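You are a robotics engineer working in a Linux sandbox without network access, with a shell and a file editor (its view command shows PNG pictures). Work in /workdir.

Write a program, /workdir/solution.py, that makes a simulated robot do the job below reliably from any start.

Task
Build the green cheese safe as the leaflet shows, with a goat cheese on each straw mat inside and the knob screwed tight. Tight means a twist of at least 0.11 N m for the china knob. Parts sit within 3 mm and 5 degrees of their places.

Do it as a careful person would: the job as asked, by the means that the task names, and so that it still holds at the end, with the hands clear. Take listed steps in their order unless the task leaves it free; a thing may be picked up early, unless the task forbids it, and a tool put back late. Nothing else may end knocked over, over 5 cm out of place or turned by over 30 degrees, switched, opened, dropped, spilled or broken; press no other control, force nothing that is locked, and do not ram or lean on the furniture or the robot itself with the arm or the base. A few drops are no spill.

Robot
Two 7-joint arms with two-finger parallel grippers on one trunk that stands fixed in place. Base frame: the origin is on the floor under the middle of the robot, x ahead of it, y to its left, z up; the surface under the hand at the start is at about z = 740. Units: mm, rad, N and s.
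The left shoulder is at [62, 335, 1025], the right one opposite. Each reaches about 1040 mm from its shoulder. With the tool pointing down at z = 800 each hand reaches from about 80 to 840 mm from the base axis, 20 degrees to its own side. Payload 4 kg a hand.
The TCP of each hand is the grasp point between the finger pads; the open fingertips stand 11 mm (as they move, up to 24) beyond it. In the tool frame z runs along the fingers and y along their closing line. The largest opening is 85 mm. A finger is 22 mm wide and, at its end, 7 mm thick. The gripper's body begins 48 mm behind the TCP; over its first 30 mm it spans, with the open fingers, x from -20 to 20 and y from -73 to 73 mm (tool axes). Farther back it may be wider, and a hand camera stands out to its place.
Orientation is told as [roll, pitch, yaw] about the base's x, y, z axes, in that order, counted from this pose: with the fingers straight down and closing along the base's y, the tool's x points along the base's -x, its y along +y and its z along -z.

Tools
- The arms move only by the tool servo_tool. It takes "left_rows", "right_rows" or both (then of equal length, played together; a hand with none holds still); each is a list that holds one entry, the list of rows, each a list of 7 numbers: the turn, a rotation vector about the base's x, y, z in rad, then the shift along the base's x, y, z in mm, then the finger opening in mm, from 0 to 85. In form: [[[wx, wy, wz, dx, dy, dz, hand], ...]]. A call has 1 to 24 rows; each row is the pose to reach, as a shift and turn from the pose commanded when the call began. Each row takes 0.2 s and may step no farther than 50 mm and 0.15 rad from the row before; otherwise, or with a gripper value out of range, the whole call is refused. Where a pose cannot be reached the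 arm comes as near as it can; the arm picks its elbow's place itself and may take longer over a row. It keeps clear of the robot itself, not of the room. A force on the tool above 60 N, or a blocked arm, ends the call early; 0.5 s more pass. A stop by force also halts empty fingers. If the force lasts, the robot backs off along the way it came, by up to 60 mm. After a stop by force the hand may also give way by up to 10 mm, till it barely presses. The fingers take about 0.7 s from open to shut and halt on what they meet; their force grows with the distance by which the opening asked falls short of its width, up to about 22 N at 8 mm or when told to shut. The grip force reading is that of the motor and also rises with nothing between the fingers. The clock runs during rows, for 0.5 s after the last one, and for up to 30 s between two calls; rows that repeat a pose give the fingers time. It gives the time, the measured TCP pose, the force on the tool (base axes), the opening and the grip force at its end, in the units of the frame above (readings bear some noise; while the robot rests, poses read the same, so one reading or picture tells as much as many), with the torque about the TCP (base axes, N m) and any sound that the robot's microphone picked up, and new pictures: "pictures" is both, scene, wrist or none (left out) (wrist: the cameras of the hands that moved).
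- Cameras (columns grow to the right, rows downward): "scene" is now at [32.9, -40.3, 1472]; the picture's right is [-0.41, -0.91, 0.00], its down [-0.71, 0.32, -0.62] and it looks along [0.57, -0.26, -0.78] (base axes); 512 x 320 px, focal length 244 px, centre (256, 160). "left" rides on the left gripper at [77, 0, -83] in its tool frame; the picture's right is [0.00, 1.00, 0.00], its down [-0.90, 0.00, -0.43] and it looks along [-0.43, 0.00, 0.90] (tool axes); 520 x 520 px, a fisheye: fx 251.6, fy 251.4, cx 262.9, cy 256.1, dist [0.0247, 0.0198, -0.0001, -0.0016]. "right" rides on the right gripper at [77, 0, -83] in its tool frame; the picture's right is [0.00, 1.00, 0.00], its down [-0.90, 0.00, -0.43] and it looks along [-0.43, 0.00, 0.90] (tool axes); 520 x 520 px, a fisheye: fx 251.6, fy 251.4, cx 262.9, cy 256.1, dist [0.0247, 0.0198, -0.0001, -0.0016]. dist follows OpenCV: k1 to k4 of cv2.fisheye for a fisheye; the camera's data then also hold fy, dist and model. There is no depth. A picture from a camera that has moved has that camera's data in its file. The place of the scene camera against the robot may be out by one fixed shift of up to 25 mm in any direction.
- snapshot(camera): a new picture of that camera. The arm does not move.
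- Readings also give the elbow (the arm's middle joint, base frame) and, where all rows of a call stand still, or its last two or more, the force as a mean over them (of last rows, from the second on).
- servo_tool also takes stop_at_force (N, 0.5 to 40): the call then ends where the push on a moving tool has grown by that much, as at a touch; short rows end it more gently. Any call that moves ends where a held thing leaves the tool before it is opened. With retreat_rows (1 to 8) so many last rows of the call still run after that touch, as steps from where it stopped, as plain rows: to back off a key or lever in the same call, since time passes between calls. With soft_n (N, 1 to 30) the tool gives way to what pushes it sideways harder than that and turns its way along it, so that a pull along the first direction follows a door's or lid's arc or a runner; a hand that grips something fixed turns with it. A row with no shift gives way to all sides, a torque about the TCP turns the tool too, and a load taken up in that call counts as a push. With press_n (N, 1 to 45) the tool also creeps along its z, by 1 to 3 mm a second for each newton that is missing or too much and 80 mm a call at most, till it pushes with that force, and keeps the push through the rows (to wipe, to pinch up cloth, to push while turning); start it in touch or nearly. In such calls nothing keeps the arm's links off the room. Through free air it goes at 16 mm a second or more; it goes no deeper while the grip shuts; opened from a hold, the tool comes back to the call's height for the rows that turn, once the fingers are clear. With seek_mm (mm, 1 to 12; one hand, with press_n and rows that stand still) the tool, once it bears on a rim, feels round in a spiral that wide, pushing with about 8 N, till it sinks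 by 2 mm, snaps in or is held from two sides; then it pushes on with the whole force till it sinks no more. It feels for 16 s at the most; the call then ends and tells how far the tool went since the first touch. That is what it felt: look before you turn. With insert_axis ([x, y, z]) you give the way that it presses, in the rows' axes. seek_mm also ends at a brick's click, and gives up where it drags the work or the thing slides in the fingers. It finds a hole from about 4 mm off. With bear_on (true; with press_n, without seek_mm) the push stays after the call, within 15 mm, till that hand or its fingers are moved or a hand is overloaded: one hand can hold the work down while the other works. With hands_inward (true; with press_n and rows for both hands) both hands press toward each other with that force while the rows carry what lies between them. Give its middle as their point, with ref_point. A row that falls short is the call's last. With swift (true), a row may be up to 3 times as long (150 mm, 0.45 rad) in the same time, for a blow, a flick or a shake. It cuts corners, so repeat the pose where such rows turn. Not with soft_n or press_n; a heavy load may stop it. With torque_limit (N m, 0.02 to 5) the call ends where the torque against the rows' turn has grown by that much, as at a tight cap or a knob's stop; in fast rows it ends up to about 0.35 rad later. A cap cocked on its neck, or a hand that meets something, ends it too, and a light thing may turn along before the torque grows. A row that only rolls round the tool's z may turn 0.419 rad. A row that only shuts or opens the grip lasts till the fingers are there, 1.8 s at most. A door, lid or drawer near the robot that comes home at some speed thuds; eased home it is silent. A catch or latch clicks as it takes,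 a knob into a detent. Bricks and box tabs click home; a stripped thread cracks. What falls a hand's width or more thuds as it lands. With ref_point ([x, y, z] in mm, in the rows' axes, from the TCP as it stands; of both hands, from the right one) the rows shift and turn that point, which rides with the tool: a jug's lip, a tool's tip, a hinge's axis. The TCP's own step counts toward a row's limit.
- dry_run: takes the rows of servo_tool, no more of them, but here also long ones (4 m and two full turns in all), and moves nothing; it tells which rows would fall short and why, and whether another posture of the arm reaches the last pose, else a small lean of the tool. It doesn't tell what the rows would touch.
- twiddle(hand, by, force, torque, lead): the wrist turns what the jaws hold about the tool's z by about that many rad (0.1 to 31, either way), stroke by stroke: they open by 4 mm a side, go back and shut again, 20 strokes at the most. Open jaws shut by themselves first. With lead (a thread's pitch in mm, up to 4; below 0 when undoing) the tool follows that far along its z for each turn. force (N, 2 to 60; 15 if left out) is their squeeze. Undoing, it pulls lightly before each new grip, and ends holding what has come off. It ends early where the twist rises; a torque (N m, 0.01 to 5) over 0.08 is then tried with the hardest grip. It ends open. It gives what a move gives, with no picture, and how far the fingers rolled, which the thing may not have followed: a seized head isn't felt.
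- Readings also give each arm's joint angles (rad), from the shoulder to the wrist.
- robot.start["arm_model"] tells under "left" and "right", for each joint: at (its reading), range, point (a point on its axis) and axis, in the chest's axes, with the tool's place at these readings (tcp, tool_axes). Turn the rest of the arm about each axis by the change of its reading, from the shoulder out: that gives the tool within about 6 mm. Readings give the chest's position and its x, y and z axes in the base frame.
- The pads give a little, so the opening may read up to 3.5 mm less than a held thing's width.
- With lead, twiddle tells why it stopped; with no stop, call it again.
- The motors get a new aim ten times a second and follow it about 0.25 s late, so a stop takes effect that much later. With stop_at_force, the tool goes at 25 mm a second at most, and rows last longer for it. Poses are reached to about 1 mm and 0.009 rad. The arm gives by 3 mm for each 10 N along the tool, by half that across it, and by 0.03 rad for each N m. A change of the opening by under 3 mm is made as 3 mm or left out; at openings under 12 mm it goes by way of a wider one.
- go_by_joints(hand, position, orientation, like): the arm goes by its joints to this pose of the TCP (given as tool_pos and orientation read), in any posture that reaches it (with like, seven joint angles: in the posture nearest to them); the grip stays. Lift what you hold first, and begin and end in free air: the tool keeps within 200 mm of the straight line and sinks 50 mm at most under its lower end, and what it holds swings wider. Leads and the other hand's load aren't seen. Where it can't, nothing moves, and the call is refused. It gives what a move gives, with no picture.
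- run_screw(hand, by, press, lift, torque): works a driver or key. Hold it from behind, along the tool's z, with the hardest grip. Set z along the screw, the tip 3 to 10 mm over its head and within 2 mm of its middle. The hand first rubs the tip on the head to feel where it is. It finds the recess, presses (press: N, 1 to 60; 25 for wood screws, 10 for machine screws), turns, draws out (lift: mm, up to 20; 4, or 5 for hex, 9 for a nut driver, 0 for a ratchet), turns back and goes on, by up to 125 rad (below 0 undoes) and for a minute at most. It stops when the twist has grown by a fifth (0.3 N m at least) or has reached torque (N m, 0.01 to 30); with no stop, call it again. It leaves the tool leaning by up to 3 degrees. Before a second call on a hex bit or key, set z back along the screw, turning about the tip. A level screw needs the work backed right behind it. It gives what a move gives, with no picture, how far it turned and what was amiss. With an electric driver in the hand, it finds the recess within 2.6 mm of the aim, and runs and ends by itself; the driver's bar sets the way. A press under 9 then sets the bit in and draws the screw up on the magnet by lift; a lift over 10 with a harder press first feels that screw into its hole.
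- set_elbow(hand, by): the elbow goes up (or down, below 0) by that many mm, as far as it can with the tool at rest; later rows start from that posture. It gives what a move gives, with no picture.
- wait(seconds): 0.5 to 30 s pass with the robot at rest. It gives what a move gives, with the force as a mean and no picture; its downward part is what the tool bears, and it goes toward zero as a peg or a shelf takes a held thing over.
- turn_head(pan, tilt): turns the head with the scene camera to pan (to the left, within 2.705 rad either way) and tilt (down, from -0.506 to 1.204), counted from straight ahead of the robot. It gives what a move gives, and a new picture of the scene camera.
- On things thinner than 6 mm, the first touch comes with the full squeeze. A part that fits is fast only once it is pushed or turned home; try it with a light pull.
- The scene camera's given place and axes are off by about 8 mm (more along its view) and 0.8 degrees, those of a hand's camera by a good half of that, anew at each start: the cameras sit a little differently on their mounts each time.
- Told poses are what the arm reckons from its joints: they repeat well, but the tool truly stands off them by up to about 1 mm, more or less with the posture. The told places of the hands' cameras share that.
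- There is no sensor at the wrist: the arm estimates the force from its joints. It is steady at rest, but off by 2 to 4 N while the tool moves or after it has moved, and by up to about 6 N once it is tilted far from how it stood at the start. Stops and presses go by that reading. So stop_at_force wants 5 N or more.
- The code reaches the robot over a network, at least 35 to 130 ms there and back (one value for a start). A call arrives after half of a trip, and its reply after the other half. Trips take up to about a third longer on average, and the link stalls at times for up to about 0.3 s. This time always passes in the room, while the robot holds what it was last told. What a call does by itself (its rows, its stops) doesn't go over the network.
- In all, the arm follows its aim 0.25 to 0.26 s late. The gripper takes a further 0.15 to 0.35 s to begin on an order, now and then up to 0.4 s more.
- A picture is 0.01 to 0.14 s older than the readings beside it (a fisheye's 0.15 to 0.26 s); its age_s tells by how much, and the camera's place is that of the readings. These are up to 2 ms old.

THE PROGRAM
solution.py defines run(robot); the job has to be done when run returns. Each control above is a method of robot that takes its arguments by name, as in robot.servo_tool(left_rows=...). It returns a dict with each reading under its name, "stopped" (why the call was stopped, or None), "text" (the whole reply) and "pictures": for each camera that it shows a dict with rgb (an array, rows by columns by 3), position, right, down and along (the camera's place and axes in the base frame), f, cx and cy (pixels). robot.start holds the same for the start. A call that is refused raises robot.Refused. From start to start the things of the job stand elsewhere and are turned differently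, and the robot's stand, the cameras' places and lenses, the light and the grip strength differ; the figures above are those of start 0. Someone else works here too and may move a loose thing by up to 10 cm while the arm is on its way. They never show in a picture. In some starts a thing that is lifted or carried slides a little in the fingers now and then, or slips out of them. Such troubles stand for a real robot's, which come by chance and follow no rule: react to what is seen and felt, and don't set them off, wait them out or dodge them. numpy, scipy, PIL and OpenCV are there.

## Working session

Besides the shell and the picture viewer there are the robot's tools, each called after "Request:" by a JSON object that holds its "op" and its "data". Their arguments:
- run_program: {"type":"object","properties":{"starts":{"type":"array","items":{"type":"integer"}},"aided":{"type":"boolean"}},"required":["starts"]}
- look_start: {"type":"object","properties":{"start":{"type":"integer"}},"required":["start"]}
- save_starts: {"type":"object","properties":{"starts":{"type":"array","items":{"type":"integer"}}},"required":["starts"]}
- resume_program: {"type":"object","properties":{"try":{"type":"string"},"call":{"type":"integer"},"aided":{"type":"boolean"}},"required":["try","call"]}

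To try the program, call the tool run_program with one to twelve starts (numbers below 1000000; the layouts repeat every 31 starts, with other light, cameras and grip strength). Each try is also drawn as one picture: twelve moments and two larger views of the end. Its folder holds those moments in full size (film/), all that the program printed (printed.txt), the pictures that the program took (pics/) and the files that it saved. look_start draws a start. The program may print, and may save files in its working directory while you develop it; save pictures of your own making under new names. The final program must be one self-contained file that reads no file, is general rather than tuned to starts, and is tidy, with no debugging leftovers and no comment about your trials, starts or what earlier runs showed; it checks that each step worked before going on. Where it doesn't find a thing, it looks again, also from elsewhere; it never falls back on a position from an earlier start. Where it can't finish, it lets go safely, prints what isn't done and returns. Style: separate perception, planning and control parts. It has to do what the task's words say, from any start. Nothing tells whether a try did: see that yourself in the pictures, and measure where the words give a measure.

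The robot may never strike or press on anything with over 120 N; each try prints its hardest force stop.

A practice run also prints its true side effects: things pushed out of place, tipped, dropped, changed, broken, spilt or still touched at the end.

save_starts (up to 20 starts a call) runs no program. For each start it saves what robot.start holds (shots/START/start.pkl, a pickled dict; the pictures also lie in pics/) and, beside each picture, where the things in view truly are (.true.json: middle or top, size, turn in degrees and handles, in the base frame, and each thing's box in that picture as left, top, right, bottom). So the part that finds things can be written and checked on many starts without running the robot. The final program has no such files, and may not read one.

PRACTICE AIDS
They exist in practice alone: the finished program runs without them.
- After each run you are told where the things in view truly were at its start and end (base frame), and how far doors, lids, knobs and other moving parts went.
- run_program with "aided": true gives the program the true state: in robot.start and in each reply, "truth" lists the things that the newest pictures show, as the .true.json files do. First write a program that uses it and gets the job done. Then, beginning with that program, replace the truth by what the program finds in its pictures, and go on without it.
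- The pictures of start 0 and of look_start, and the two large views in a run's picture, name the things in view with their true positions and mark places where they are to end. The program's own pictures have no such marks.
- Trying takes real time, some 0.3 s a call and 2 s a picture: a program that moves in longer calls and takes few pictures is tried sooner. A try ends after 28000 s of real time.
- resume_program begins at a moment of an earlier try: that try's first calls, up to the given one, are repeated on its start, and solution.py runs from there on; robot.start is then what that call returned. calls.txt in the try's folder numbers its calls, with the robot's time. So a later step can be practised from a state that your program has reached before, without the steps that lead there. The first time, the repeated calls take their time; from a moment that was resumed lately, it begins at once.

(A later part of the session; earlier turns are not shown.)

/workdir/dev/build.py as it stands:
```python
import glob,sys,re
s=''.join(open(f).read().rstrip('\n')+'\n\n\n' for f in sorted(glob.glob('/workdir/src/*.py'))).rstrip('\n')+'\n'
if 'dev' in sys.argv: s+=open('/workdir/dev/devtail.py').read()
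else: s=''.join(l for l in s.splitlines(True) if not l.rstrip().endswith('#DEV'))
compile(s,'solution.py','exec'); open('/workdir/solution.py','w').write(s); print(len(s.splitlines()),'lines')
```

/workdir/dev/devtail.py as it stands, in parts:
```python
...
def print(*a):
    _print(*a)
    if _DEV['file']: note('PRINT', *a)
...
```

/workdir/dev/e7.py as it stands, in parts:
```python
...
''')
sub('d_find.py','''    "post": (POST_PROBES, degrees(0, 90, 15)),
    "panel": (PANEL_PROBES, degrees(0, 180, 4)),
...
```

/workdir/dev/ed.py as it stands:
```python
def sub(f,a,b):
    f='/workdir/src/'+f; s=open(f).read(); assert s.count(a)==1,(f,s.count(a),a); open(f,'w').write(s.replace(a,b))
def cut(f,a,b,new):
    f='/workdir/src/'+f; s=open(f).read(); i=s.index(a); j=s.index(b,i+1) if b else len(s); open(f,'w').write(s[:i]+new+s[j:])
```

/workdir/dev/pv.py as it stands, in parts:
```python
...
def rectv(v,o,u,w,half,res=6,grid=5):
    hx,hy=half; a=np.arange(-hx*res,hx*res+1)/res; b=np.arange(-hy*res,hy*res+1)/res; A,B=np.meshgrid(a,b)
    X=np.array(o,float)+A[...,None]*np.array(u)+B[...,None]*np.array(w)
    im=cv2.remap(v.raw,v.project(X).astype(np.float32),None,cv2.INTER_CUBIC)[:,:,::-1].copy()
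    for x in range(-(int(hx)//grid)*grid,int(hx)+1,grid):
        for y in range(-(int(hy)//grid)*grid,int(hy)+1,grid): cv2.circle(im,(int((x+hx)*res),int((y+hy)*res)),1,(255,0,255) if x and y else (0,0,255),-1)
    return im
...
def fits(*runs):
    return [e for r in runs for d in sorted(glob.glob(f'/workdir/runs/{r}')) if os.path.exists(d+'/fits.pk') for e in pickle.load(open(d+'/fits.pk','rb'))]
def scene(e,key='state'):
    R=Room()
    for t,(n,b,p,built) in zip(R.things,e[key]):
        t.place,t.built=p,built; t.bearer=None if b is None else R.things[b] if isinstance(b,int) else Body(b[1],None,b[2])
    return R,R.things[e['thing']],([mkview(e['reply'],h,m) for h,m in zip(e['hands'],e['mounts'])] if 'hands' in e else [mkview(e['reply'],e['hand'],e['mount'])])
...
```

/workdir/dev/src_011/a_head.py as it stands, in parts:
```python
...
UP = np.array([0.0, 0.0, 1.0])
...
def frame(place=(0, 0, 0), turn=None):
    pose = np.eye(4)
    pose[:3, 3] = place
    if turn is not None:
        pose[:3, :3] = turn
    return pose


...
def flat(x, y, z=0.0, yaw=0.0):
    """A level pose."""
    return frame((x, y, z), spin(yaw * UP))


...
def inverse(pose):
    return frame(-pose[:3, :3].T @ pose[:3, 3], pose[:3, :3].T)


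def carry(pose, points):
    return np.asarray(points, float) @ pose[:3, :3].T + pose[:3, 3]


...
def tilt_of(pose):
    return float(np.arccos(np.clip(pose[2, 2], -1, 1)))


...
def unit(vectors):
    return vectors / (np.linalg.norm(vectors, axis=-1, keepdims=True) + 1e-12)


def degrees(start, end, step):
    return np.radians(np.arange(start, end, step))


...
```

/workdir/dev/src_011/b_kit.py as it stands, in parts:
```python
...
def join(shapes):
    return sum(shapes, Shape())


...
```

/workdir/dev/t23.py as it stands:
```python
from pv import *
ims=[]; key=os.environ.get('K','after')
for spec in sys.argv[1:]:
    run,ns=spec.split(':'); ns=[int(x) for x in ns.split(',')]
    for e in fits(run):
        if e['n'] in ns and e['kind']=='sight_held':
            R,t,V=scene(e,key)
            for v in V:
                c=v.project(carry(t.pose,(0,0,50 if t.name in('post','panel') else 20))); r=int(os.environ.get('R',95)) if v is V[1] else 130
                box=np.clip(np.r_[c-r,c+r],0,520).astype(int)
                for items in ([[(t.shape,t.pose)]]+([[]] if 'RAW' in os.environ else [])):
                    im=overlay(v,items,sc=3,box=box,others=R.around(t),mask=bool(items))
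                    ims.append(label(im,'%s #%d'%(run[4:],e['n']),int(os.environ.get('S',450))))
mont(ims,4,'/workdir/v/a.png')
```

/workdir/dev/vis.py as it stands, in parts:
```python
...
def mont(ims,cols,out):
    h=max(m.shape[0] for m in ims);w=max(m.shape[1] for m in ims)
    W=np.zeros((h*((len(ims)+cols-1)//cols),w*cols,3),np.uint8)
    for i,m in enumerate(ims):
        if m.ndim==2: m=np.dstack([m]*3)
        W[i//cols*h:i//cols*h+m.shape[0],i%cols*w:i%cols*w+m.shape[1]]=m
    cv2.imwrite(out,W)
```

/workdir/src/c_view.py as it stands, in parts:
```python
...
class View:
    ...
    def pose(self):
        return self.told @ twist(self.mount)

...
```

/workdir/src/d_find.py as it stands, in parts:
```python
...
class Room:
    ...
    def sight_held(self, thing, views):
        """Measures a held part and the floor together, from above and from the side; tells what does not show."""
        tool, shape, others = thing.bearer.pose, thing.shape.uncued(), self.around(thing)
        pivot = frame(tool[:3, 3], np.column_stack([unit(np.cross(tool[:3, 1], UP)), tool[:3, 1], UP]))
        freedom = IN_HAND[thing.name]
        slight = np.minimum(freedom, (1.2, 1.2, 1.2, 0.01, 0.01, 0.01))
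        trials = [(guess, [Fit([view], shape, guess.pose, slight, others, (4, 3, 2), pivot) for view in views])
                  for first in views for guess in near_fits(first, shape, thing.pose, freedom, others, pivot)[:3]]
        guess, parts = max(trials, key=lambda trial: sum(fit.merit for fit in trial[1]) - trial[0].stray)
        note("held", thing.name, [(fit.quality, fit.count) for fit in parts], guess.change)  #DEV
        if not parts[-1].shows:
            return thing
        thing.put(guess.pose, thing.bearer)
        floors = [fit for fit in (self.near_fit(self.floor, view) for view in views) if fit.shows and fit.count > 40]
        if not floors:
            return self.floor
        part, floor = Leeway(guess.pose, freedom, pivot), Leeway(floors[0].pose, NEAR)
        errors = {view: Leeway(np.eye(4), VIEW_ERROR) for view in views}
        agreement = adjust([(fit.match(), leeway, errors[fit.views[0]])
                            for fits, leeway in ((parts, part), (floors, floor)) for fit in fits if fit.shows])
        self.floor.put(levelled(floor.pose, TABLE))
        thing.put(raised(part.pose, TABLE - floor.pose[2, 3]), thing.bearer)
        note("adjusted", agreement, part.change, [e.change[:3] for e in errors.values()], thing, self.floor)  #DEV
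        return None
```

```bash
cd /workdir/dev; python3 - <<'EOF'
from ed import *
sub('d_find.py','pivot = frame(tool[:3, 3], np.column_stack([unit(np.cross(tool[:3, 1], UP)), tool[:3, 1], UP]))','pivot = flat(*tool[:3, 3], np.arctan2(-tool[0, 1], tool[1, 1]))')
EOF
cat > t25.py <<'EOF'
"""Re-runs sight_held on recorded looks, from the recorded state made orthonormal."""
from pv import *
import pv,time
MID={'post':50,'panel':49.5,'roof':28.5,'knob':17,'floor':14}; NM={'post':'grooved post','panel':'gauze panel','roof':'cheese safe roof','knob':'china knob','floor':'cheese safe floor'}
def err(e,t):
    c=carry(t.pose,(0,0,MID[t.name])); T=[u for u in e['reply'].get('truth',[]) if u['name']==NM[t.name]]
    if not T: return np.full(3,np.nan),0
    u=min(T,key=lambda u:np.linalg.norm(c-u['centre'])); return c-u['centre'],u['tilt']
if __name__=='__main__':
  rows=[]
  for e in fits(*sys.argv[1:]):
    if e['kind']!='sight_held' or os.environ.get('N',e['name'])!=e['name']: continue
    R,t,V=scene(e); t.place[:3,:3]=Rotation.from_matrix(t.place[:3,:3]).as_matrix(); N={}
    pv.note=lambda k,*a:N.setdefault(k,[]).append(a)
    b,_=err(e,t); t0=time.time(); r=R.sight_held(t,V); a,tl=err(e,t); f,_=err(e,R.floor)
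    q=N['held'][0][1]; s='%s #%d %s'%(e['run'][4:],e['n'],t.name)+' q'+' '.join('%.2f/%d'%x for x in q)+' fl '+' '.join('%.2f/%d'%x[1:3] for x in N.get('sight',[]))+' before %s rel %s tilt %.1f/%d %s'%(b.round(1),(a-f*(1,1,0)).round(1),np.degrees(tilt_of(t.pose)),tl,r.name if r else '')
    rows.append((*(a-f*(1,1,0)),q[0][0],q[1][0],time.time()-t0))
    if r or min(x[0] for x in q)<.6 or np.abs(a-f*(1,1,0)).max()>1.8 or np.abs(b).max()>4 or 'ALL' in os.environ: print(s)
  rows=np.array(rows); print(len(rows),'mean',np.nanmean(rows,0),'sd',np.nanstd(rows,0))
EOF
python3 t25.py '013*'
```

```text
start67 #120 post q0.84/36 0.69/23 fl 0.79/228 0.79/262 before [-0.5  1.2  4. ] rel [0.3 0.4 0.2] tilt 1.5/1 
start67 #129 post q0.83/36 0.71/23 fl 0.79/229 0.79/262 before [-1.   1.5  4. ] rel [ 0.1  0.7 -0.1] tilt 0.9/1 
start67 #130 post q0.83/36 0.72/23 fl 0.79/229 0.79/262 before [-1.   1.5  4. ] rel [ 0.1  0.7 -0.1] tilt 1.0/1 
start82 #122 post q0.86/35 0.85/22 fl 0.73/93 0.77/216 before [ 0.5 -0.3 -5.3] rel [-0.1  1.6 -0.3] tilt 2.2/2 
start82 #123 post q0.88/35 0.88/21 fl 0.74/92 0.77/216 before [ 0.5 -1.2 -5.3] rel [-0.   0.8 -0.1] tilt 2.2/2 
start82 #134 post q0.85/35 0.83/23 fl 0.75/111 0.78/225 before [ 0.2 -1.  -4.6] rel [-0.4  1.   1.1] tilt 1.7/2 
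start82 #135 post q0.86/35 0.84/23 fl 0.76/111 0.79/225 before [ 0.2 -1.  -4.6] rel [-0.3  1.   1.3] tilt 1.7/2 
start95 #95 post q0.88/35 0.84/22 fl 0.70/94 0.78/216 before [-0.8  0.6 -3.2] rel [-1.9  0.4 -0.5] tilt 0.6/0 
80 mean [ 0.    0.04 -0.12  0.86  0.85  0.33] sd [0.8  0.59 0.7  0.04 0.07 0.01]
```

```bash
cd /workdir/dev; python3 build.py dev
```

```text
1795 lines
```

Request:
{"op": "run_program", "data": {"starts": [67,70,82,95,101,64], "aided": true}}

```text
start 67: the program ran to its end; ended at 787 s after 350 calls; force stops 0; side effects: none; picture: runs/014_start67/film.png
truly, at the start (base frame, mm): cheese safe floor middle [588.0, 47.0, 754.0], turned -92.0 degrees; grooved post middle [671.0, -95.0, 810.0], turned -95.0 degrees; gauze panel middle [498.0, -138.0, 794.0], turned 13.0 degrees; grooved post middle [666.0, -153.0, 810.0], turned -95.0 degrees; gauze panel middle [507.0, -179.0, 794.0], turned 13.0 degrees; grooved post middle [661.0, -211.0, 810.0], turned -5.0 degrees; gauze panel middle [517.0, -220.0, 794.0], turned 13.0 degrees; grooved post middle [656.0, -269.0, 810.0], turned -5.0 degrees; gauze panel middle [527.0, -261.0, 794.0], turned 13.0 degrees; goat cheese middle [653.0, 317.0, 756.0], turned 109.0 degrees; goat cheese middle [834.0, 282.0, 756.0], turned 29.0 degrees; cheese safe roof middle [506.0, 285.0, 768.0], turned -83.0 degrees; china knob middle [674.0, 218.0, 757.0], turned 124.0 degrees; panel holder middle [512.0, -199.0, 752.0], turned -77.0 degrees; post holder middle [663.0, -182.0, 750.0], turned -95.0 degrees; cheese safe leaflet middle [828.0, -5.0, 873.0], turned -93.0 degrees
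truly, at the end (base frame, mm): cheese safe floor middle [514.0, 47.0, 754.0], turned -95.0 degrees; grooved post middle [452.0, 120.0, 818.0], turned -96.0 degrees; gauze panel middle [520.0, 114.0, 817.0], turned -5.0 degrees; grooved post middle [588.0, 108.0, 818.0], turned 175.0 degrees; gauze panel middle [582.0, 40.0, 817.0], turned 85.0 degrees; grooved post middle [575.0, -27.0, 818.0], turned 84.0 degrees; gauze panel middle [518.0, -215.0, 794.0], turned 13.0 degrees; grooved post middle [440.0, -15.0, 818.0], turned -5.0 degrees; gauze panel middle [527.0, -259.0, 794.0], turned 13.0 degrees; goat cheese middle [534.0, 24.0, 784.0], turned 103.0 degrees; goat cheese middle [495.0, 70.0, 784.0], turned 23.0 degrees; cheese safe roof middle [506.0, 285.0, 768.0], turned -83.0 degrees; china knob middle [674.0, 218.0, 757.0], turned 124.0 degrees; hive roof middle [498.0, -585.0, 768.0], turned -90.0 degrees; panel holder middle [513.0, -198.0, 752.0], turned -77.0 degrees; crown board middle [660.0, -585.0, 750.0], turned -90.0 degrees
Hitch: the panel does not go in
Hitch: the panel does not go in
Hitch: the panel does not go in
Hitch: the panel does not go in
Hitch: the panel does not go in
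Hitch: the panel does not go in
Not done: slide the panels between the posts; set the roof on the posts; screw the knob tight.
time 786.6 calls 350 cpu 45

start 70: the program ran to its end; ended at 704 s after 319 calls; force stops 0; side effects: none; picture: runs/014_start70/film.png
truly, at the start (base frame, mm): cheese safe floor middle [588.0, -17.0, 754.0], turned -86.0 degrees; grooved post middle [655.0, -173.0, 810.0], turned -83.0 degrees; gauze panel middle [524.0, -198.0, 794.0], turned -10.0 degrees; grooved post middle [662.0, -231.0, 810.0], turned -83.0 degrees; gauze panel middle [517.0, -239.0, 794.0], turned -10.0 degrees; grooved post middle [669.0, -288.0, 810.0], turned 7.0 degrees; gauze panel middle [509.0, -280.0, 794.0], turned -10.0 degrees; grooved post middle [676.0, -346.0, 810.0], turned 7.0 degrees; gauze panel middle [502.0, -322.0, 794.0], turned -10.0 degrees; goat cheese middle [690.0, 157.0, 756.0], turned -164.0 degrees; goat cheese middle [783.0, 262.0, 756.0], turned -1.0 degrees; cheese safe roof middle [535.0, 222.0, 768.0], turned 75.0 degrees; china knob middle [713.0, 305.0, 757.0], turned -161.0 degrees; panel holder middle [513.0, -260.0, 752.0], turned -100.0 degrees; post holder middle [666.0, -260.0, 750.0], turned -83.0 degrees; hive roof middle [498.0, -635.0, 768.0], turned -90.0 degrees
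truly, at the end (base frame, mm): cheese safe floor middle [588.0, -17.0, 754.0], turned -86.0 degrees; grooved post middle [516.0, 46.0, 818.0], turned -84.0 degrees; gauze panel middle [656.0, -13.0, 817.0], turned -86.0 degrees; grooved post middle [651.0, 54.0, 818.0], turned -176.0 degrees; gauze panel middle [584.0, 51.0, 817.0], turned 4.0 degrees; grooved post middle [524.0, -89.0, 818.0], turned 6.0 degrees; gauze panel middle [593.0, -85.0, 817.0], turned 4.0 degrees; grooved post middle [660.0, -81.0, 818.0], turned 94.0 degrees; gauze panel middle [503.0, -319.0, 794.0], turned -11.0 degrees; goat cheese middle [611.0, -39.0, 784.0], turned -160.0 degrees; goat cheese middle [565.0, 3.0, 784.0], turned -13.0 degrees; cheese safe roof middle [535.0, 222.0, 768.0], turned 75.0 degrees; china knob middle [713.0, 305.0, 757.0], turned -161.0 degrees; hive roof middle [498.0, -635.0, 768.0], turned -90.0 degrees; panel holder middle [513.0, -261.0, 752.0], turned -101.0 degrees; post holder middle [666.0, -260.0, 750.0], turned -83.0 degrees
Hitch: the panel does not go in
Hitch: the panel does not go in
Hitch: the panel does not go in
Hitch: the panel does not go in
Hitch: the panel does not go in
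Not done: slide the panels between the posts; set the roof on the posts; screw the knob tight.
time 704.0 calls 319 cpu 44

start 82: the program ran to its end; ended at 662 s after 308 calls; force stops 0; side effects: none; picture: runs/014_start82/film.png
truly, at the start (base frame, mm): cheese safe floor middle [710.0, -74.0, 754.0], turned -94.0 degrees; grooved post middle [739.0, -223.0, 810.0], turned -93.0 degrees; gauze panel middle [613.0, -246.0, 794.0], turned -7.0 degrees; grooved post middle [736.0, -281.0, 810.0], turned -93.0 degrees; gauze panel middle [608.0, -288.0, 794.0], turned -7.0 degrees; grooved post middle [733.0, -339.0, 810.0], turned -3.0 degrees; gauze panel middle [603.0, -329.0, 794.0], turned -7.0 degrees; grooved post middle [729.0, -397.0, 810.0], turned -3.0 degrees; gauze panel middle [598.0, -371.0, 794.0], turned -7.0 degrees; goat cheese middle [784.0, 95.0, 756.0], turned -94.0 degrees; goat cheese middle [859.0, 293.0, 756.0], turned -56.0 degrees; cheese safe roof middle [605.0, 153.0, 768.0], turned -79.0 degrees; china knob middle [616.0, 318.0, 757.0], turned 57.0 degrees; panel holder middle [606.0, -309.0, 752.0], turned -97.0 degrees; post holder middle [734.0, -310.0, 750.0], turned -93.0 degrees
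truly, at the end (base frame, mm): cheese safe floor middle [587.0, -69.0, 754.0], turned -97.0 degrees; grooved post middle [529.0, 7.0, 818.0], turned -97.0 degrees; gauze panel middle [655.0, -78.0, 817.0], turned -97.0 degrees; grooved post middle [663.0, -10.0, 818.0], turned 173.0 degrees; gauze panel middle [597.0, -1.0, 817.0], turned -7.0 degrees; grooved post middle [646.0, -145.0, 818.0], turned 82.0 degrees; gauze panel middle [580.0, -136.0, 817.0], turned -7.0 degrees; grooved post middle [512.0, -128.0, 818.0], turned -6.0 degrees; gauze panel middle [599.0, -368.0, 794.0], turned -7.0 degrees; goat cheese middle [607.0, -94.0, 784.0], turned -102.0 degrees; goat cheese middle [570.0, -47.0, 784.0], turned -65.0 degrees; cheese safe roof middle [605.0, 153.0, 768.0], turned -79.0 degrees; china knob middle [616.0, 318.0, 757.0], turned 57.0 degrees; panel holder middle [606.0, -309.0, 752.0], turned -97.0 degrees; hive roof middle [598.0, -685.0, 768.0], turned -90.0 degrees; post holder middle [734.0, -310.0, 750.0], turned -93.0 degrees
Hitch: the panel does not go in
Hitch: the panel does not go in
Hitch: the panel does not go in
Hitch: the panel does not go in
Not done: slide the panels between the posts; set the roof on the posts; screw the knob tight.
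time 662.2 calls 308 cpu 38

start 95: the program ran to its end; ended at 578 s after 253 calls; force stops 0; side effects: none; picture: runs/014_start95/film.png
truly, at the start (base frame, mm): cheese safe floor middle [647.0, -93.0, 754.0], turned -73.0 degrees; grooved post middle [743.0, -316.0, 810.0], turned -79.0 degrees; gauze panel middle [610.0, -280.0, 794.0], turned -10.0 degrees; grooved post middle [753.0, -373.0, 810.0], turned -79.0 degrees; gauze panel middle [603.0, -322.0, 794.0], turned -10.0 degrees; grooved post middle [764.0, -430.0, 810.0], turned 11.0 degrees; gauze panel middle [596.0, -363.0, 794.0], turned -10.0 degrees; grooved post middle [775.0, -487.0, 810.0], turned 11.0 degrees; gauze panel middle [589.0, -405.0, 794.0], turned -10.0 degrees; goat cheese middle [875.0, 239.0, 756.0], turned 125.0 degrees; goat cheese middle [766.0, 165.0, 756.0], turned 55.0 degrees; cheese safe roof middle [605.0, 141.0, 768.0], turned 88.0 degrees; china knob middle [743.0, 289.0, 757.0], turned -105.0 degrees; panel holder middle [600.0, -342.0, 752.0], turned -100.0 degrees
truly, at the end (base frame, mm): cheese safe floor middle [610.0, -107.0, 754.0], turned -75.0 degrees; grooved post middle [563.0, -194.0, 819.0], turned 15.0 degrees; gauze panel middle [592.0, -39.0, 818.0], turned 14.0 degrees; grooved post middle [659.0, -22.0, 818.0], turned -165.0 degrees; gauze panel middle [629.0, -176.0, 818.0], turned 15.0 degrees; grooved post middle [694.0, -158.0, 818.0], turned 105.0 degrees; gauze panel middle [545.0, -128.0, 889.0], turned -82.0 degrees; grooved post middle [527.0, -55.0, 819.0], turned -76.0 degrees; gauze panel middle [677.0, -90.0, 817.0], turned 105.0 degrees; goat cheese middle [586.0, -91.0, 784.0], turned 109.0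 degrees; goat cheese middle [638.0, -123.0, 784.0], turned 55.0 degrees; cheese safe roof middle [605.0, 141.0, 768.0], turned 88.0 degrees; china knob middle [743.0, 289.0, 757.0], turned -105.0 degrees; panel holder middle [600.0, -342.0, 752.0], turned -100.0 degrees; hive roof middle [598.0, -735.0, 768.0], turned -90.0 degrees; post holder middle [759.0, -402.0, 750.0], turned -79.0 degrees
Hitch: the panel does not go in
Hitch: the panel does not go in
Hitch: the panel slipped out of the hand
Hitch: a part for the floor, or the floor itself, was not found
Hitch: a part for the floor, or the floor itself, was not found
Not done: slide the panels between the posts; set the roof on the posts; screw the knob tight.
time 577.7 calls 253 cpu 35

start 101: the program ran to its end; ended at 685 s after 310 calls; force stops 0; side effects: none; picture: runs/014_start101/film.png
truly, at the start (base frame, mm): cheese safe floor middle [588.0, -17.0, 754.0], turned -86.0 degrees; grooved post middle [655.0, -173.0, 810.0], turned -83.0 degrees; gauze panel middle [524.0, -198.0, 794.0], turned -10.0 degrees; grooved post middle [662.0, -231.0, 810.0], turned -83.0 degrees; gauze panel middle [517.0, -239.0, 794.0], turned -10.0 degrees; grooved post middle [669.0, -288.0, 810.0], turned 7.0 degrees; gauze panel middle [509.0, -280.0, 794.0], turned -10.0 degrees; grooved post middle [676.0, -346.0, 810.0], turned 7.0 degrees; gauze panel middle [502.0, -322.0, 794.0], turned -10.0 degrees; goat cheese middle [690.0, 157.0, 756.0], turned -164.0 degrees; goat cheese middle [783.0, 262.0, 756.0], turned -1.0 degrees; cheese safe roof middle [535.0, 222.0, 768.0], turned 75.0 degrees; china knob middle [713.0, 305.0, 757.0], turned -161.0 degrees; panel holder middle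 [513.0, -260.0, 752.0], turned -100.0 degrees; post holder middle [666.0, -260.0, 750.0], turned -83.0 degrees; cheese safe leaflet middle [834.0, 0.0, 873.0], turned -90.0 degrees
truly, at the end (base frame, mm): cheese safe floor middle [587.0, -17.0, 754.0], turned -86.0 degrees; grooved post middle [515.0, 46.0, 818.0], turned -88.0 degrees; gauze panel middle [655.0, -13.0, 817.0], turned -86.0 degrees; grooved post middle [651.0, 55.0, 818.0], turned -174.0 degrees; gauze panel middle [584.0, 50.0, 817.0], turned 3.0 degrees; grooved post middle [524.0, -90.0, 818.0], turned 6.0 degrees; gauze panel middle [592.0, -85.0, 817.0], turned 4.0 degrees; grooved post middle [660.0, -81.0, 818.0], turned 94.0 degrees; gauze panel middle [502.0, -319.0, 795.0], turned -10.0 degrees; goat cheese middle [610.0, -36.0, 784.0], turned -165.0 degrees; goat cheese middle [564.0, 5.0, 784.0], turned -132.0 degrees; cheese safe roof middle [535.0, 222.0, 768.0], turned 75.0 degrees; china knob middle [713.0, 305.0, 757.0], turned -161.0 degrees; hive roof middle [498.0, -635.0, 768.0], turned -90.0 degrees; panel holder middle [513.0, -259.0, 752.0], turned -100.0 degrees; post holder middle [666.0, -259.0, 750.0], turned -83.0 degrees
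Hitch: the cheese is not where it was
Hitch: the panel does not go in
Hitch: the panel does not show where it should
Hitch: the panel does not show where it should
Hitch: the panel does not go in
Hitch: the panel does not go in
Not done: slide the panels between the posts; set the roof on the posts; screw the knob tight.
time 684.8 calls 310 cpu 39

start 64: the program ran to its end; ended at 403 s after 187 calls; force stops 0; side effects: none; picture: runs/014_start64/film.png
truly, at the start (base frame, mm): cheese safe floor middle [647.0, -93.0, 754.0], turned -73.0 degrees; grooved post middle [743.0, -316.0, 810.0], turned -79.0 degrees; gauze panel middle [610.0, -280.0, 794.0], turned -10.0 degrees; grooved post middle [753.0, -373.0, 810.0], turned -79.0 degrees; gauze panel middle [603.0, -322.0, 794.0], turned -10.0 degrees; grooved post middle [764.0, -430.0, 810.0], turned 11.0 degrees; gauze panel middle [596.0, -363.0, 794.0], turned -10.0 degrees; grooved post middle [775.0, -487.0, 810.0], turned 11.0 degrees; gauze panel middle [589.0, -405.0, 794.0], turned -10.0 degrees; goat cheese middle [875.0, 239.0, 756.0], turned 125.0 degrees; goat cheese middle [766.0, 165.0, 756.0], turned 55.0 degrees; cheese safe roof middle [605.0, 141.0, 768.0], turned 88.0 degrees; china knob middle [743.0, 289.0, 757.0], turned -105.0 degrees; panel holder middle [600.0, -342.0, 752.0], turned -100.0 degrees; post holder middle [759.0, -402.0, 750.0], turned -79.0 degrees
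truly, at the end (base frame, mm): cheese safe floor middle [610.0, -108.0, 754.0], turned -75.0 degrees; grooved post middle [561.0, -191.0, 818.0], turned 17.0 degrees; gauze panel middle [594.0, -42.0, 817.0], turned 15.0 degrees; grooved post middle [659.0, -25.0, 818.0], turned -165.0 degrees; gauze panel middle [657.0, -247.0, 769.0], turned -9.0 degrees; grooved post middle [693.0, -156.0, 818.0], turned 104.0 degrees; gauze panel middle [627.0, -173.0, 817.0], turned 15.0 degrees; grooved post middle [527.0, -59.0, 818.0], turned -76.0 degrees; gauze panel middle [676.0, -90.0, 817.0], turned 104.0 degrees; goat cheese middle [584.0, -91.0, 784.0], turned 107.0 degrees; goat cheese middle [637.0, -122.0, 784.0], turned 55.0 degrees; cheese safe roof middle [605.0, 141.0, 768.0], turned 88.0 degrees; china knob middle [743.0, 289.0, 757.0], turned -105.0 degrees; panel holder middle [600.0, -342.0, 752.0], turned -100.0 degrees; hive roof middle [598.0, -735.0, 768.0], turned -90.0 degrees; post holder middle [759.0, -402.0, 750.0], turned -79.0 degrees
Hitch: the cheese slipped out of the hand
Hitch: the panel slipped out of the hand
Hitch: a part for the floor, or the floor itself, was not found
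Hitch: no hand gets at the panel on the floor
Hitch: no hand gets at the panel on the floor
Hitch: no hand gets at the panel on the floor
Not done: slide the panels between the posts; set the roof on the posts; screw the knob tight.
time 403.1 calls 187 cpu 25
```

```bash
cd /workdir/dev; (for r in 67 70 82; do python3 rp.py 014_start$r; done & for r in 95 101 64; do python3 rp.py 014_start$r; done; wait) >/dev/null; grep -hE "move panel|held panel|insert panel|CAUGHT|built.*panel|PRINT|stopped" ../runs/014_start67/notes.txt | sed -n '/move panel/,$p' | cut -c1-150 | head -48; for r in 67 70 82 95 101 64; do grep -c "CAUGHT post" ../runs/014_start$r/notes.txt; done
```

```text
95 206s move panel left 2.05 0.000 [519.4 113.8 768.0]
103 223s held panel [[0.96 44] [0.97 51]] [0.20 1.01 -3.71 -0.003 0.003 -0.001]
103 223s insert panel [0.28 -0.15 126.8] [0.000 -0.000 -0.001] [0.20 0.10 1.60]
106 230s held panel [[0.90 39] [0.93 43]] [0.27 -0.60 -1.16 -0.001 0.004 -0.001]
106 230s insert panel [-0.26 -0.061 85.0] [-0.001 0.000 -0.002] [1.60 -0.40 1.90]
108 236s held panel [[0.97 12] [0.90 13]] [-0.002 -0.22 -0.80 -0.000 -0.012 -0.001]
108 236s insert panel [0.49 -1.07 -0.12] [-0.002 0.002 -0.004] [0.50 -1.30 2.70]
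111 240s built True [-0.042 -0.19 0.19] <panel 519,116,818 err -0.6,2.3,0.7 y-0 t0>
113 243s move panel left 3.07 0.000 [581.0 42.6 768.0]
121 258s held panel [[0.98 43] [0.97 47]] [1.80 0.20 -0.52 -0.003 0.006 0.000]
121 258s insert panel [2.83 0.44 128.0] [-0.005 0.001 0.005] [-0.10 0.10 1.40]
124 265s held panel [[0.88 42] [0.94 43]] [0.55 0.012 1.00 -0.000 -0.013 0.002]
124 265s insert panel [0.22 -0.17 85.7] [0.004 0.002 -0.004] [0.30 -1.10 0.30]
126 271s held panel [[0.43 16] [0.85 14]] [-0.000 -0.026 -0.47 -0.000 -0.001 0.000]
126 271s insert panel [-0.96 -0.90 -0.47] [-0.004 -0.008 -0.003] [-0.90 -0.10 4.90]
129 275s built True [-0.000 -0.13 0.038] <panel 582,43,818 err -0.1,3.4,0.5 y-0 t0>
131 278s move panel right 3.93 0.000 [446.3 55.7 768.0]
139 295s held panel [[0.93 46] [0.97 48]] [1.06 0.026 -0.70 -0.000 -0.003 0.002]
139 295s insert panel [-1.73 0.98 128.0] [0.002 -0.001 0.005] [-0.80 -0.20 0.30]
142 302s held panel [[0.88 44] [0.98 38]] [0.55 -0.63 -0.57 -0.001 -0.003 -0.002]
142 302s insert panel [0.18 -1.00 85.4] [0.002 0.008 -0.005] [-0.40 -0.10 2.40]
144 307s held panel [[0.39 17] [0.94 17]] [-0.22 0.31 6.76 0.000 -0.002 -0.000]
144 307s insert panel [-1.62 0.23 8.21] [0.002 -0.001 0.003] [0.90 2.10 4.90]
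145 310s stopped stopped in row 7 (right hand): the force on the tool changed by as much as 
146 310s held panel [[0.84 21] [0.87 18]] [-0.15 -0.094 -0.86 -0.000 0.010 -0.000]
146 310s insert panel [-4.08 1.09 6.94] [0.025 -0.005 0.003] [1.00 1.70 0.60]
146 310s CAUGHT panel 1
148 315s held panel [[0.96 46] [0.97 47]] [1.28 -1.17 -5.58 -0.001 -0.029 0.004]
148 315s insert panel [1.04 -0.46 105.5] [-0.009 0.003 0.004] [-0.40 0.20 -0.80]
151 322s held panel [[0.84 43] [0.97 37]] [1.08 -0.66 -0.79 -0.000 -0.004 -0.002]
151 322s insert panel [0.059 -0.70 84.0] [-0.001 0.005 0.003] [0.70 0.80 0.40]
153 327s held panel [[0.60 13] [0.77 16]] [0.17 0.066 -0.17 -0.000 -0.003 0.001]
153 327s insert panel [-6.10 0.49 6.35] [0.038 -0.009 0.001] [0.90 -0.40 3.10]
154 330s stopped stopped in row 7 (right hand): the force on the tool changed by as much as 
155 331s held panel [[0.85 21] [0.88 24]] [0.12 -0.066 0.81 -0.000 0.001 -0.000]
155 331s insert panel [-2.74 1.07 6.80] [0.014 -0.006 -0.001] [0.80 -0.70 1.30]
155 331s CAUGHT panel 2
157 336s held panel [[0.92 47] [0.97 47]] [2.24 -1.19 -7.09 -0.001 -0.028 -0.001]
157 336s insert panel [1.07 -0.48 105.0] [-0.014 -0.002 0.002] [-0.20 0.20 -2.70]
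160 342s held panel [[0.90 42] [0.96 38]] [0.56 -0.30 -0.84 -0.000 -0.003 -0.002]
160 342s insert panel [-0.095 -0.51 85.3] [-0.001 0.005 -0.004] [0.80 -0.70 1.30]
162 348s held panel [[0.65 14] [0.76 16]] [0.018 -0.49 -0.037 -0.000 -0.003 0.000]
162 348s insert panel [-7.11 0.68 5.69] [0.046 -0.010 0.002] [-0.50 -0.70 6.40]
163 350s stopped stopped in row 7 (right hand): the force on the tool changed by as much as 
164 351s held panel [[0.48 17] [0.81 23]] [0.18 -0.27 -2.85 -0.000 -0.000 0.000]
164 351s insert panel [-4.91 1.24 7.43] [0.001 -0.002 0.002] [-0.80 -1.30 2.40]
164 351s CAUGHT panel 3
165 355s PRINT Hitch: the panel does not go in
0
1
0
0
0
1
```

```bash
cd /workdir/dev; grep -hE "adjusted" ../runs/014_start67/notes.txt | grep -E "^(144|146|148|153) " | sed 's/.*<panel/<panel/'; RAW=1 R=70 python3 t23.py 014_start67:139,142,144,108
```

```text
<panel 447,55,826 err 0.6,2.6,7.7 y0 t0> <floor 514,47,754 err -0.0,0.1,0.0 y-0 t0>
<panel 447,56,824 err 1.1,4.0,6.4 y0 t0> <floor 514,47,754 err -0.4,0.2,0.0 y-0 t0>
<panel 446,53,923 err 0.7,0.8,0.0 y0 t1> <floor 514,47,754 err -0.2,0.3,0.0 y-0 t0>
<panel 447,57,824 err 1.0,4.8,5.8 y0 t0> <floor 514,47,754 err 0.1,-0.3,0.0 y-0 t0>
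```

View /workdir/v/a.png

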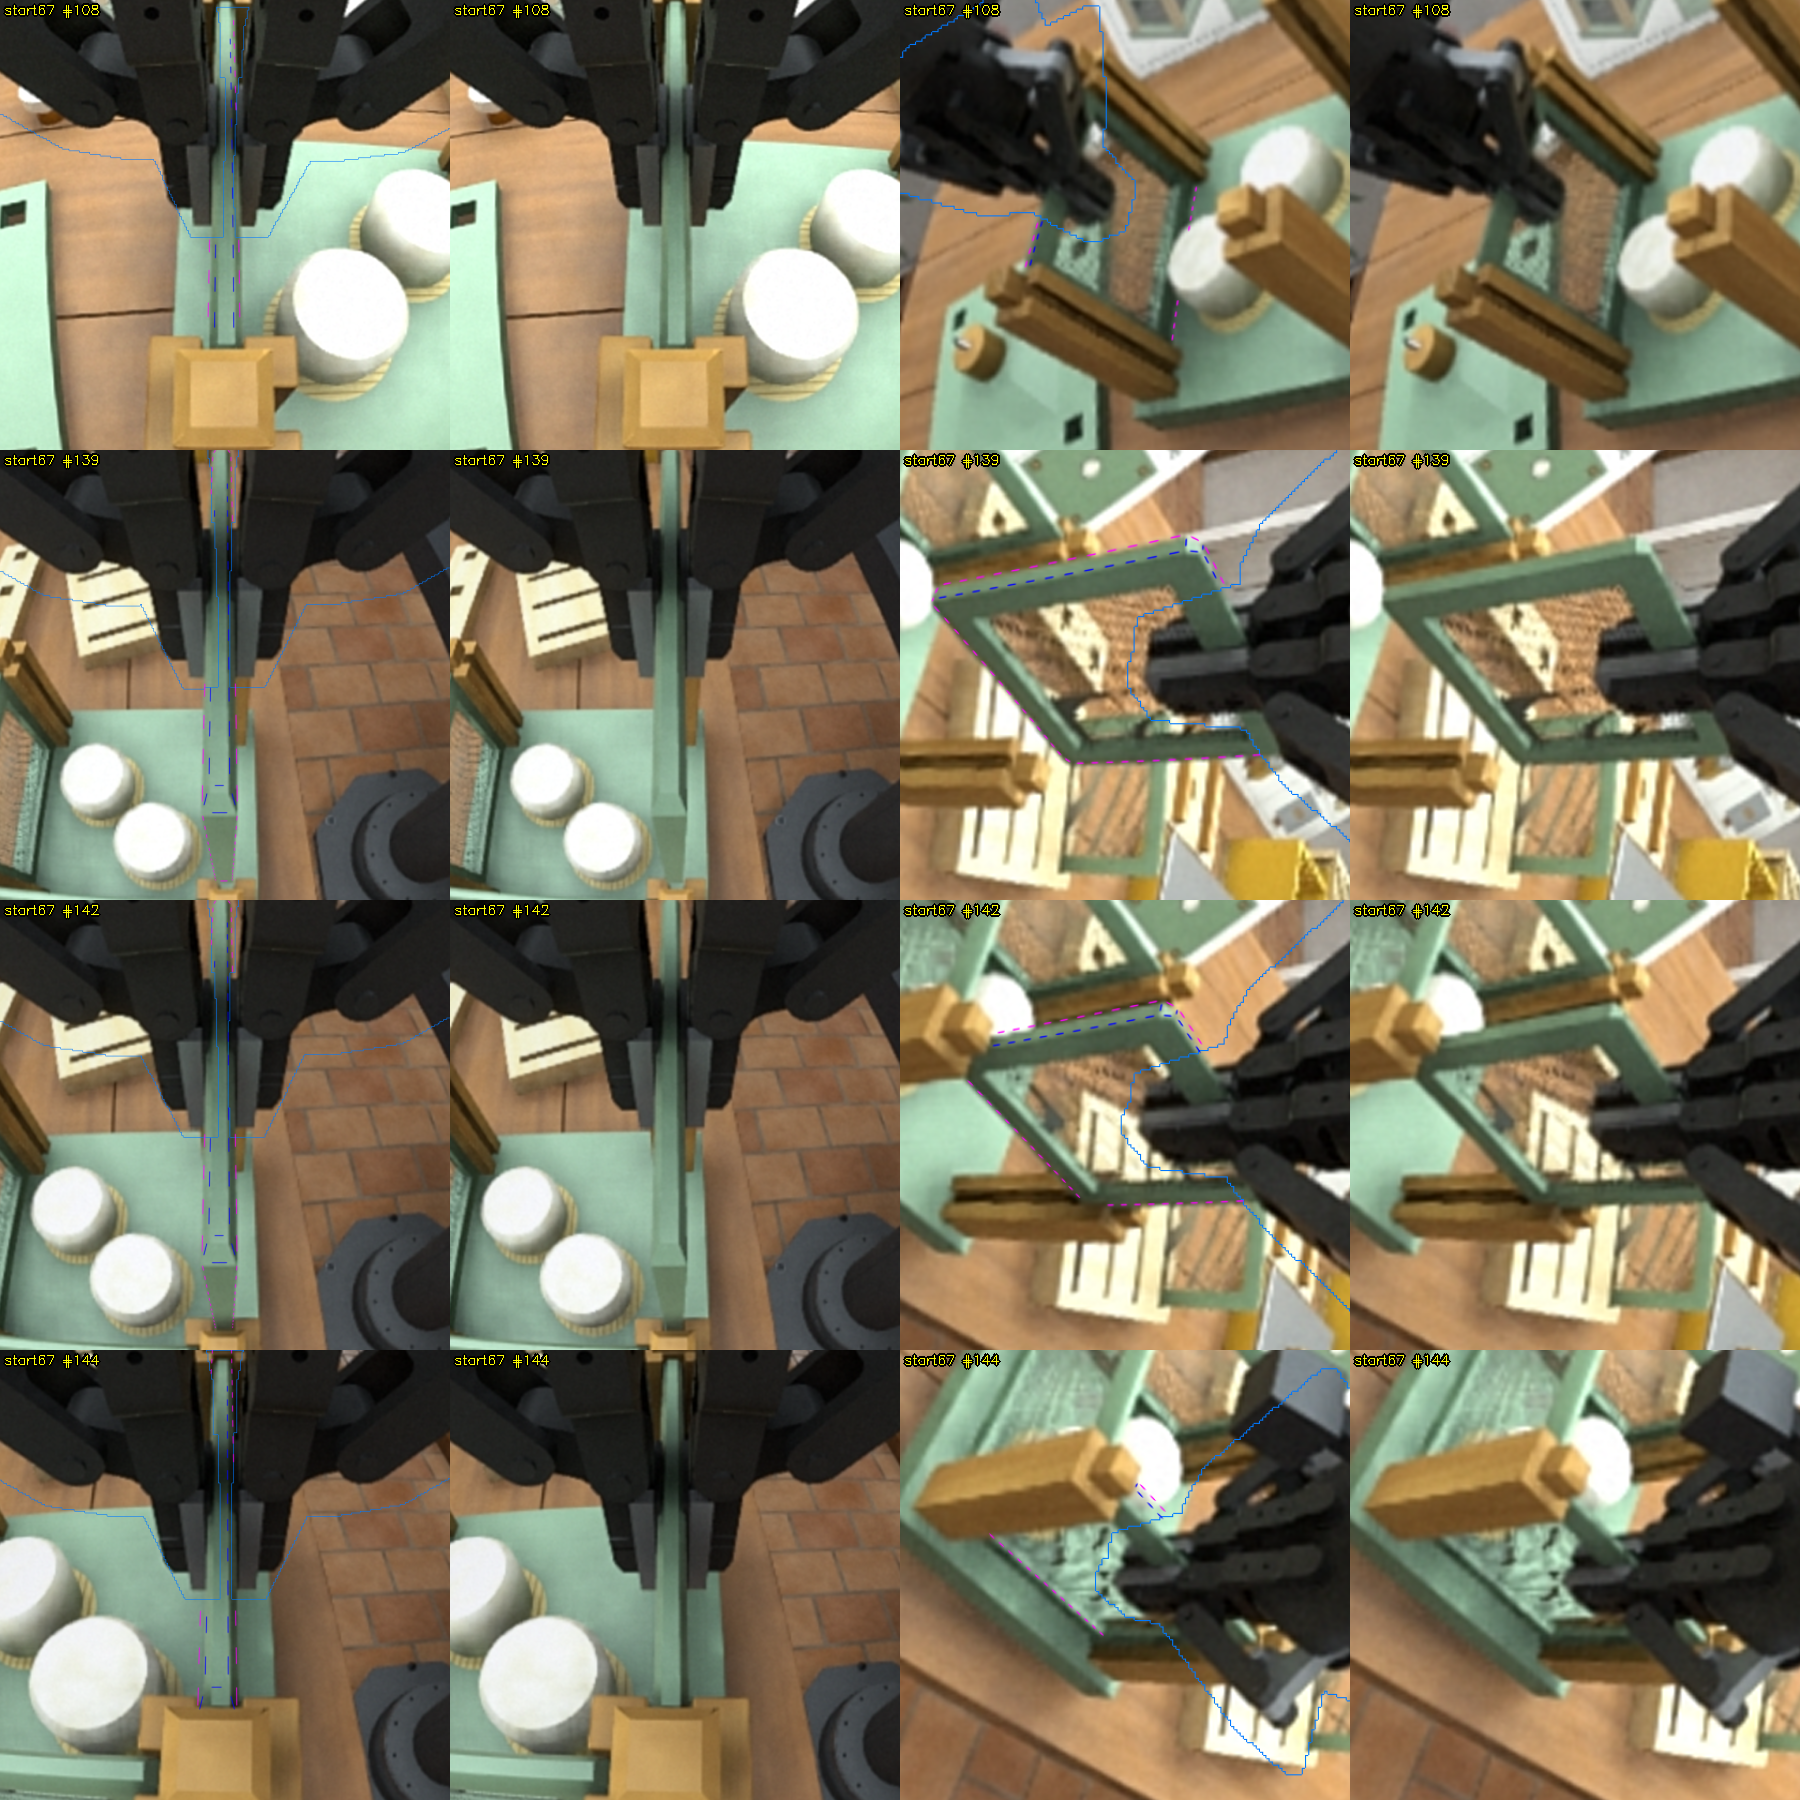

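```bash
cd /workdir/dev; for r in 64 95; do grep -nE "PRINT|SOUND|stopped .*left the|search|survey" ../runs/014_start$r/notes.txt | cut -d: -f2- | cut -c1-200 | head -14; done; python3 - <<'EOF'
from pv import *
e=[e for e in fits('014_start67') if e['n']==139 and e['kind']=='sight_held'][0]
e2=[e for e in fits('014_start67') if e['n']==103 and e['kind']=='sight_held'][0]
ims=[]
for e in (e,e2):
    R,t,V=scene(e,'after'); P=t.pose; s=np.sign(carry(inverse(P),V[1].pose[:3,3])[1])
    ims.append(rectv(V[1],carry(P,(0,3*s,50)),P[:3,0],-P[:3,2],(70,60),res=6,grid=10))
mont(ims,2,'/workdir/v/a.png')
EOF
```

```text
5 14s search rack [[0.82 1090 601.0 -343.0 740.0] [0.55 1063 594.0 -384.0 740.0] [0.51 1139 608.0 -301.0 740.0] [0.35 1055 636.0 -349.0 740.0] [0.37 1098 572.0 -337.0 740.0]]
5 14s search holder [[0.69 796 760.0 -402.0 740.0] [0.54 650 771.0 -459.0 740.0] [0.42 997 749.0 -345.0 740.0] [0.22 804 779.0 -405.0 740.0] [0.20 921 807.0 -358.0 740.0]]
5 14s search leaflet [[0.86 488 837.0 -109.0 740.0] [0.62 458 835.0 -171.0 740.0] [0.62 509 837.0 -84.0 740.0] [0.53 552 838.0 -55.0 740.0] [0.86 488 837.0 -109.0 740.0]]
5 14s search cheese [[0.87 184 768.0 164.0 740.0] [0.84 198 877.0 238.0 740.0] [0.25 158 737.0 294.0 740.0] [0.54 12 1052.0 -664.0 740.0] [0.20 153 808.0 -282.0 740.0]]
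5 14s search cheese [[0.84 198 877.0 238.0 740.0] [0.25 158 737.0 294.0 740.0] [0.54 12 1052.0 -664.0 740.0] [0.20 153 808.0 -282.0 740.0] [0.31 68 772.0 -627.0 740.0]]
5 14s search knob [[0.75 141 744.0 288.0 740.0] [0.28 125 829.0 -290.0 740.0] [0.080 38 1019.0 649.0 740.0] [0.000 0 1038.0 -276.0 740.0] [0.35 70 547.0 -647.0 740.0]]
5 14s survey [] <roof 606,141,768 err 1.3,-0.3,0.5 y0 t0> <floor 648,-93,754 err 1.3,0.0,0.0 y0 t0> <rack 601,-343,752 err 0.9,-0.6,0.0 y0 t0> <holder 760,-402,750 err 1.2,0.1,0.0 y-0 t0> <leaflet 933
24 60s PRINT Hitch: the cheese slipped out of the hand
27 68s search cheese [[0.25 109 619.0 -81.0 762.0] [0.85 153 858.0 198.0 740.0] [0.18 116 809.0 -282.0 740.0] [0.56 10 1053.0 -661.0 740.0] [0.31 68 773.0 -626.0 740.0] [0.44 48 1044.0 155.0 740.0]]
27 68s survey [] <roof 606,141,768 err 1.5,-0.4,0.5 y0 t0> <floor 649,-93,754 err 1.7,-0.3,0.0 y0 t0> <rack 601,-343,752 err 1.2,-0.8,0.0 y0 t0> <holder 760,-402,750 err 1.4,-0.1,0.0 y-0 t0> <leaflet 
149 312s PRINT Hitch: the panel slipped out of the hand
152 321s search panel [[0.17 140 608.0 -323.0 745.0] [0.28 101 629.0 -174.0 767.0]]
155 330s search panel [[0.23 277 604.0 -322.0 746.0] [0.26 172 629.0 -174.0 767.0]]
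158 338s search panel [[0.24 276 604.0 -322.0 746.0] [0.27 171 629.0 -174.0 766.0]]
5 14s search rack [[0.77 1105 600.0 -342.0 740.0] [0.48 1166 607.0 -301.0 740.0] [0.52 1070 593.0 -384.0 740.0] [0.36 1066 640.0 -349.0 740.0] [0.35 1106 571.0 -337.0 740.0]]
5 14s search holder [[0.66 834 758.0 -402.0 740.0] [0.41 1032 748.0 -345.0 740.0] [0.53 692 769.0 -459.0 740.0] [0.24 864 776.0 -404.0 740.0] [0.20 1022 806.0 -357.0 740.0]]
5 14s search leaflet [[0.82 520 835.0 -108.0 740.0] [0.57 580 836.0 -80.0 740.0] [0.57 503 834.0 -181.0 740.0] [0.60 523 834.0 -144.0 740.0] [0.50 574 837.0 -49.0 740.0]]
5 14s search cheese [[0.91 192 768.0 166.0 740.0] [0.87 196 878.0 240.0 740.0] [0.31 68 769.0 -622.0 740.0] [0.31 81 722.0 -623.0 740.0] [0.19 169 737.0 286.0 740.0]]
5 14s search cheese [[0.87 196 878.0 240.0 740.0] [0.31 68 769.0 -622.0 740.0] [0.31 81 722.0 -623.0 740.0] [0.19 169 737.0 286.0 740.0] [0.18 169 807.0 -280.0 740.0]]
5 14s search knob [[0.80 148 744.0 290.0 740.0] [0.62 60 776.0 -707.0 740.0] [0.24 131 827.0 -289.0 740.0] [0.61 83 708.0 -710.0 740.0] [0.48 60 776.0 -621.0 740.0]]
5 14s survey [] <roof 606,142,768 err 1.0,1.2,0.5 y0 t0> <floor 648,-93,754 err 1.0,0.4,0.0 y0 t0> <rack 600,-342,752 err 0.1,-0.1,0.0 y0 t0> <holder 758,-402,750 err -0.5,0.5,0.0 y-1 t0> <leaflet 931
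21 56s pinch 48.2 49.8 0.80 stopped in row 6 (left hand): the held thing left the tool; the commanded pose is now the measured one
147 323s PRINT Hitch: the panel does not go in
152 337s survey [] <roof 606,142,768 err 1.1,1.5,0.5 y0 t0> <floor 611,-106,754 err 1.3,1.0,0.0 y-0 t0> <rack 601,-342,752 err 1.2,0.3,0.0 y1 t0> <holder 760,-402,750 err 1.3,0.1,0.0 y-0 t0> <leaflet 
183 411s PRINT Hitch: the panel does not go in
187 423s survey [] <roof 606,142,768 err 1.2,1.4,0.5 y0 t0> <floor 612,-106,754 err 1.5,0.6,0.0 y-0 t0> <rack 601,-342,752 err 1.4,0.0,0.0 y1 t0> <holder 760,-402,750 err 1.4,0.1,0.0 y-0 t0> <leaflet 
233 521s PRINT Hitch: the panel slipped out of the hand
236 529s search panel [[0.22 133 595.0 -360.0 745.0] [0.33 113 544.0 -125.0 770.0]]
```

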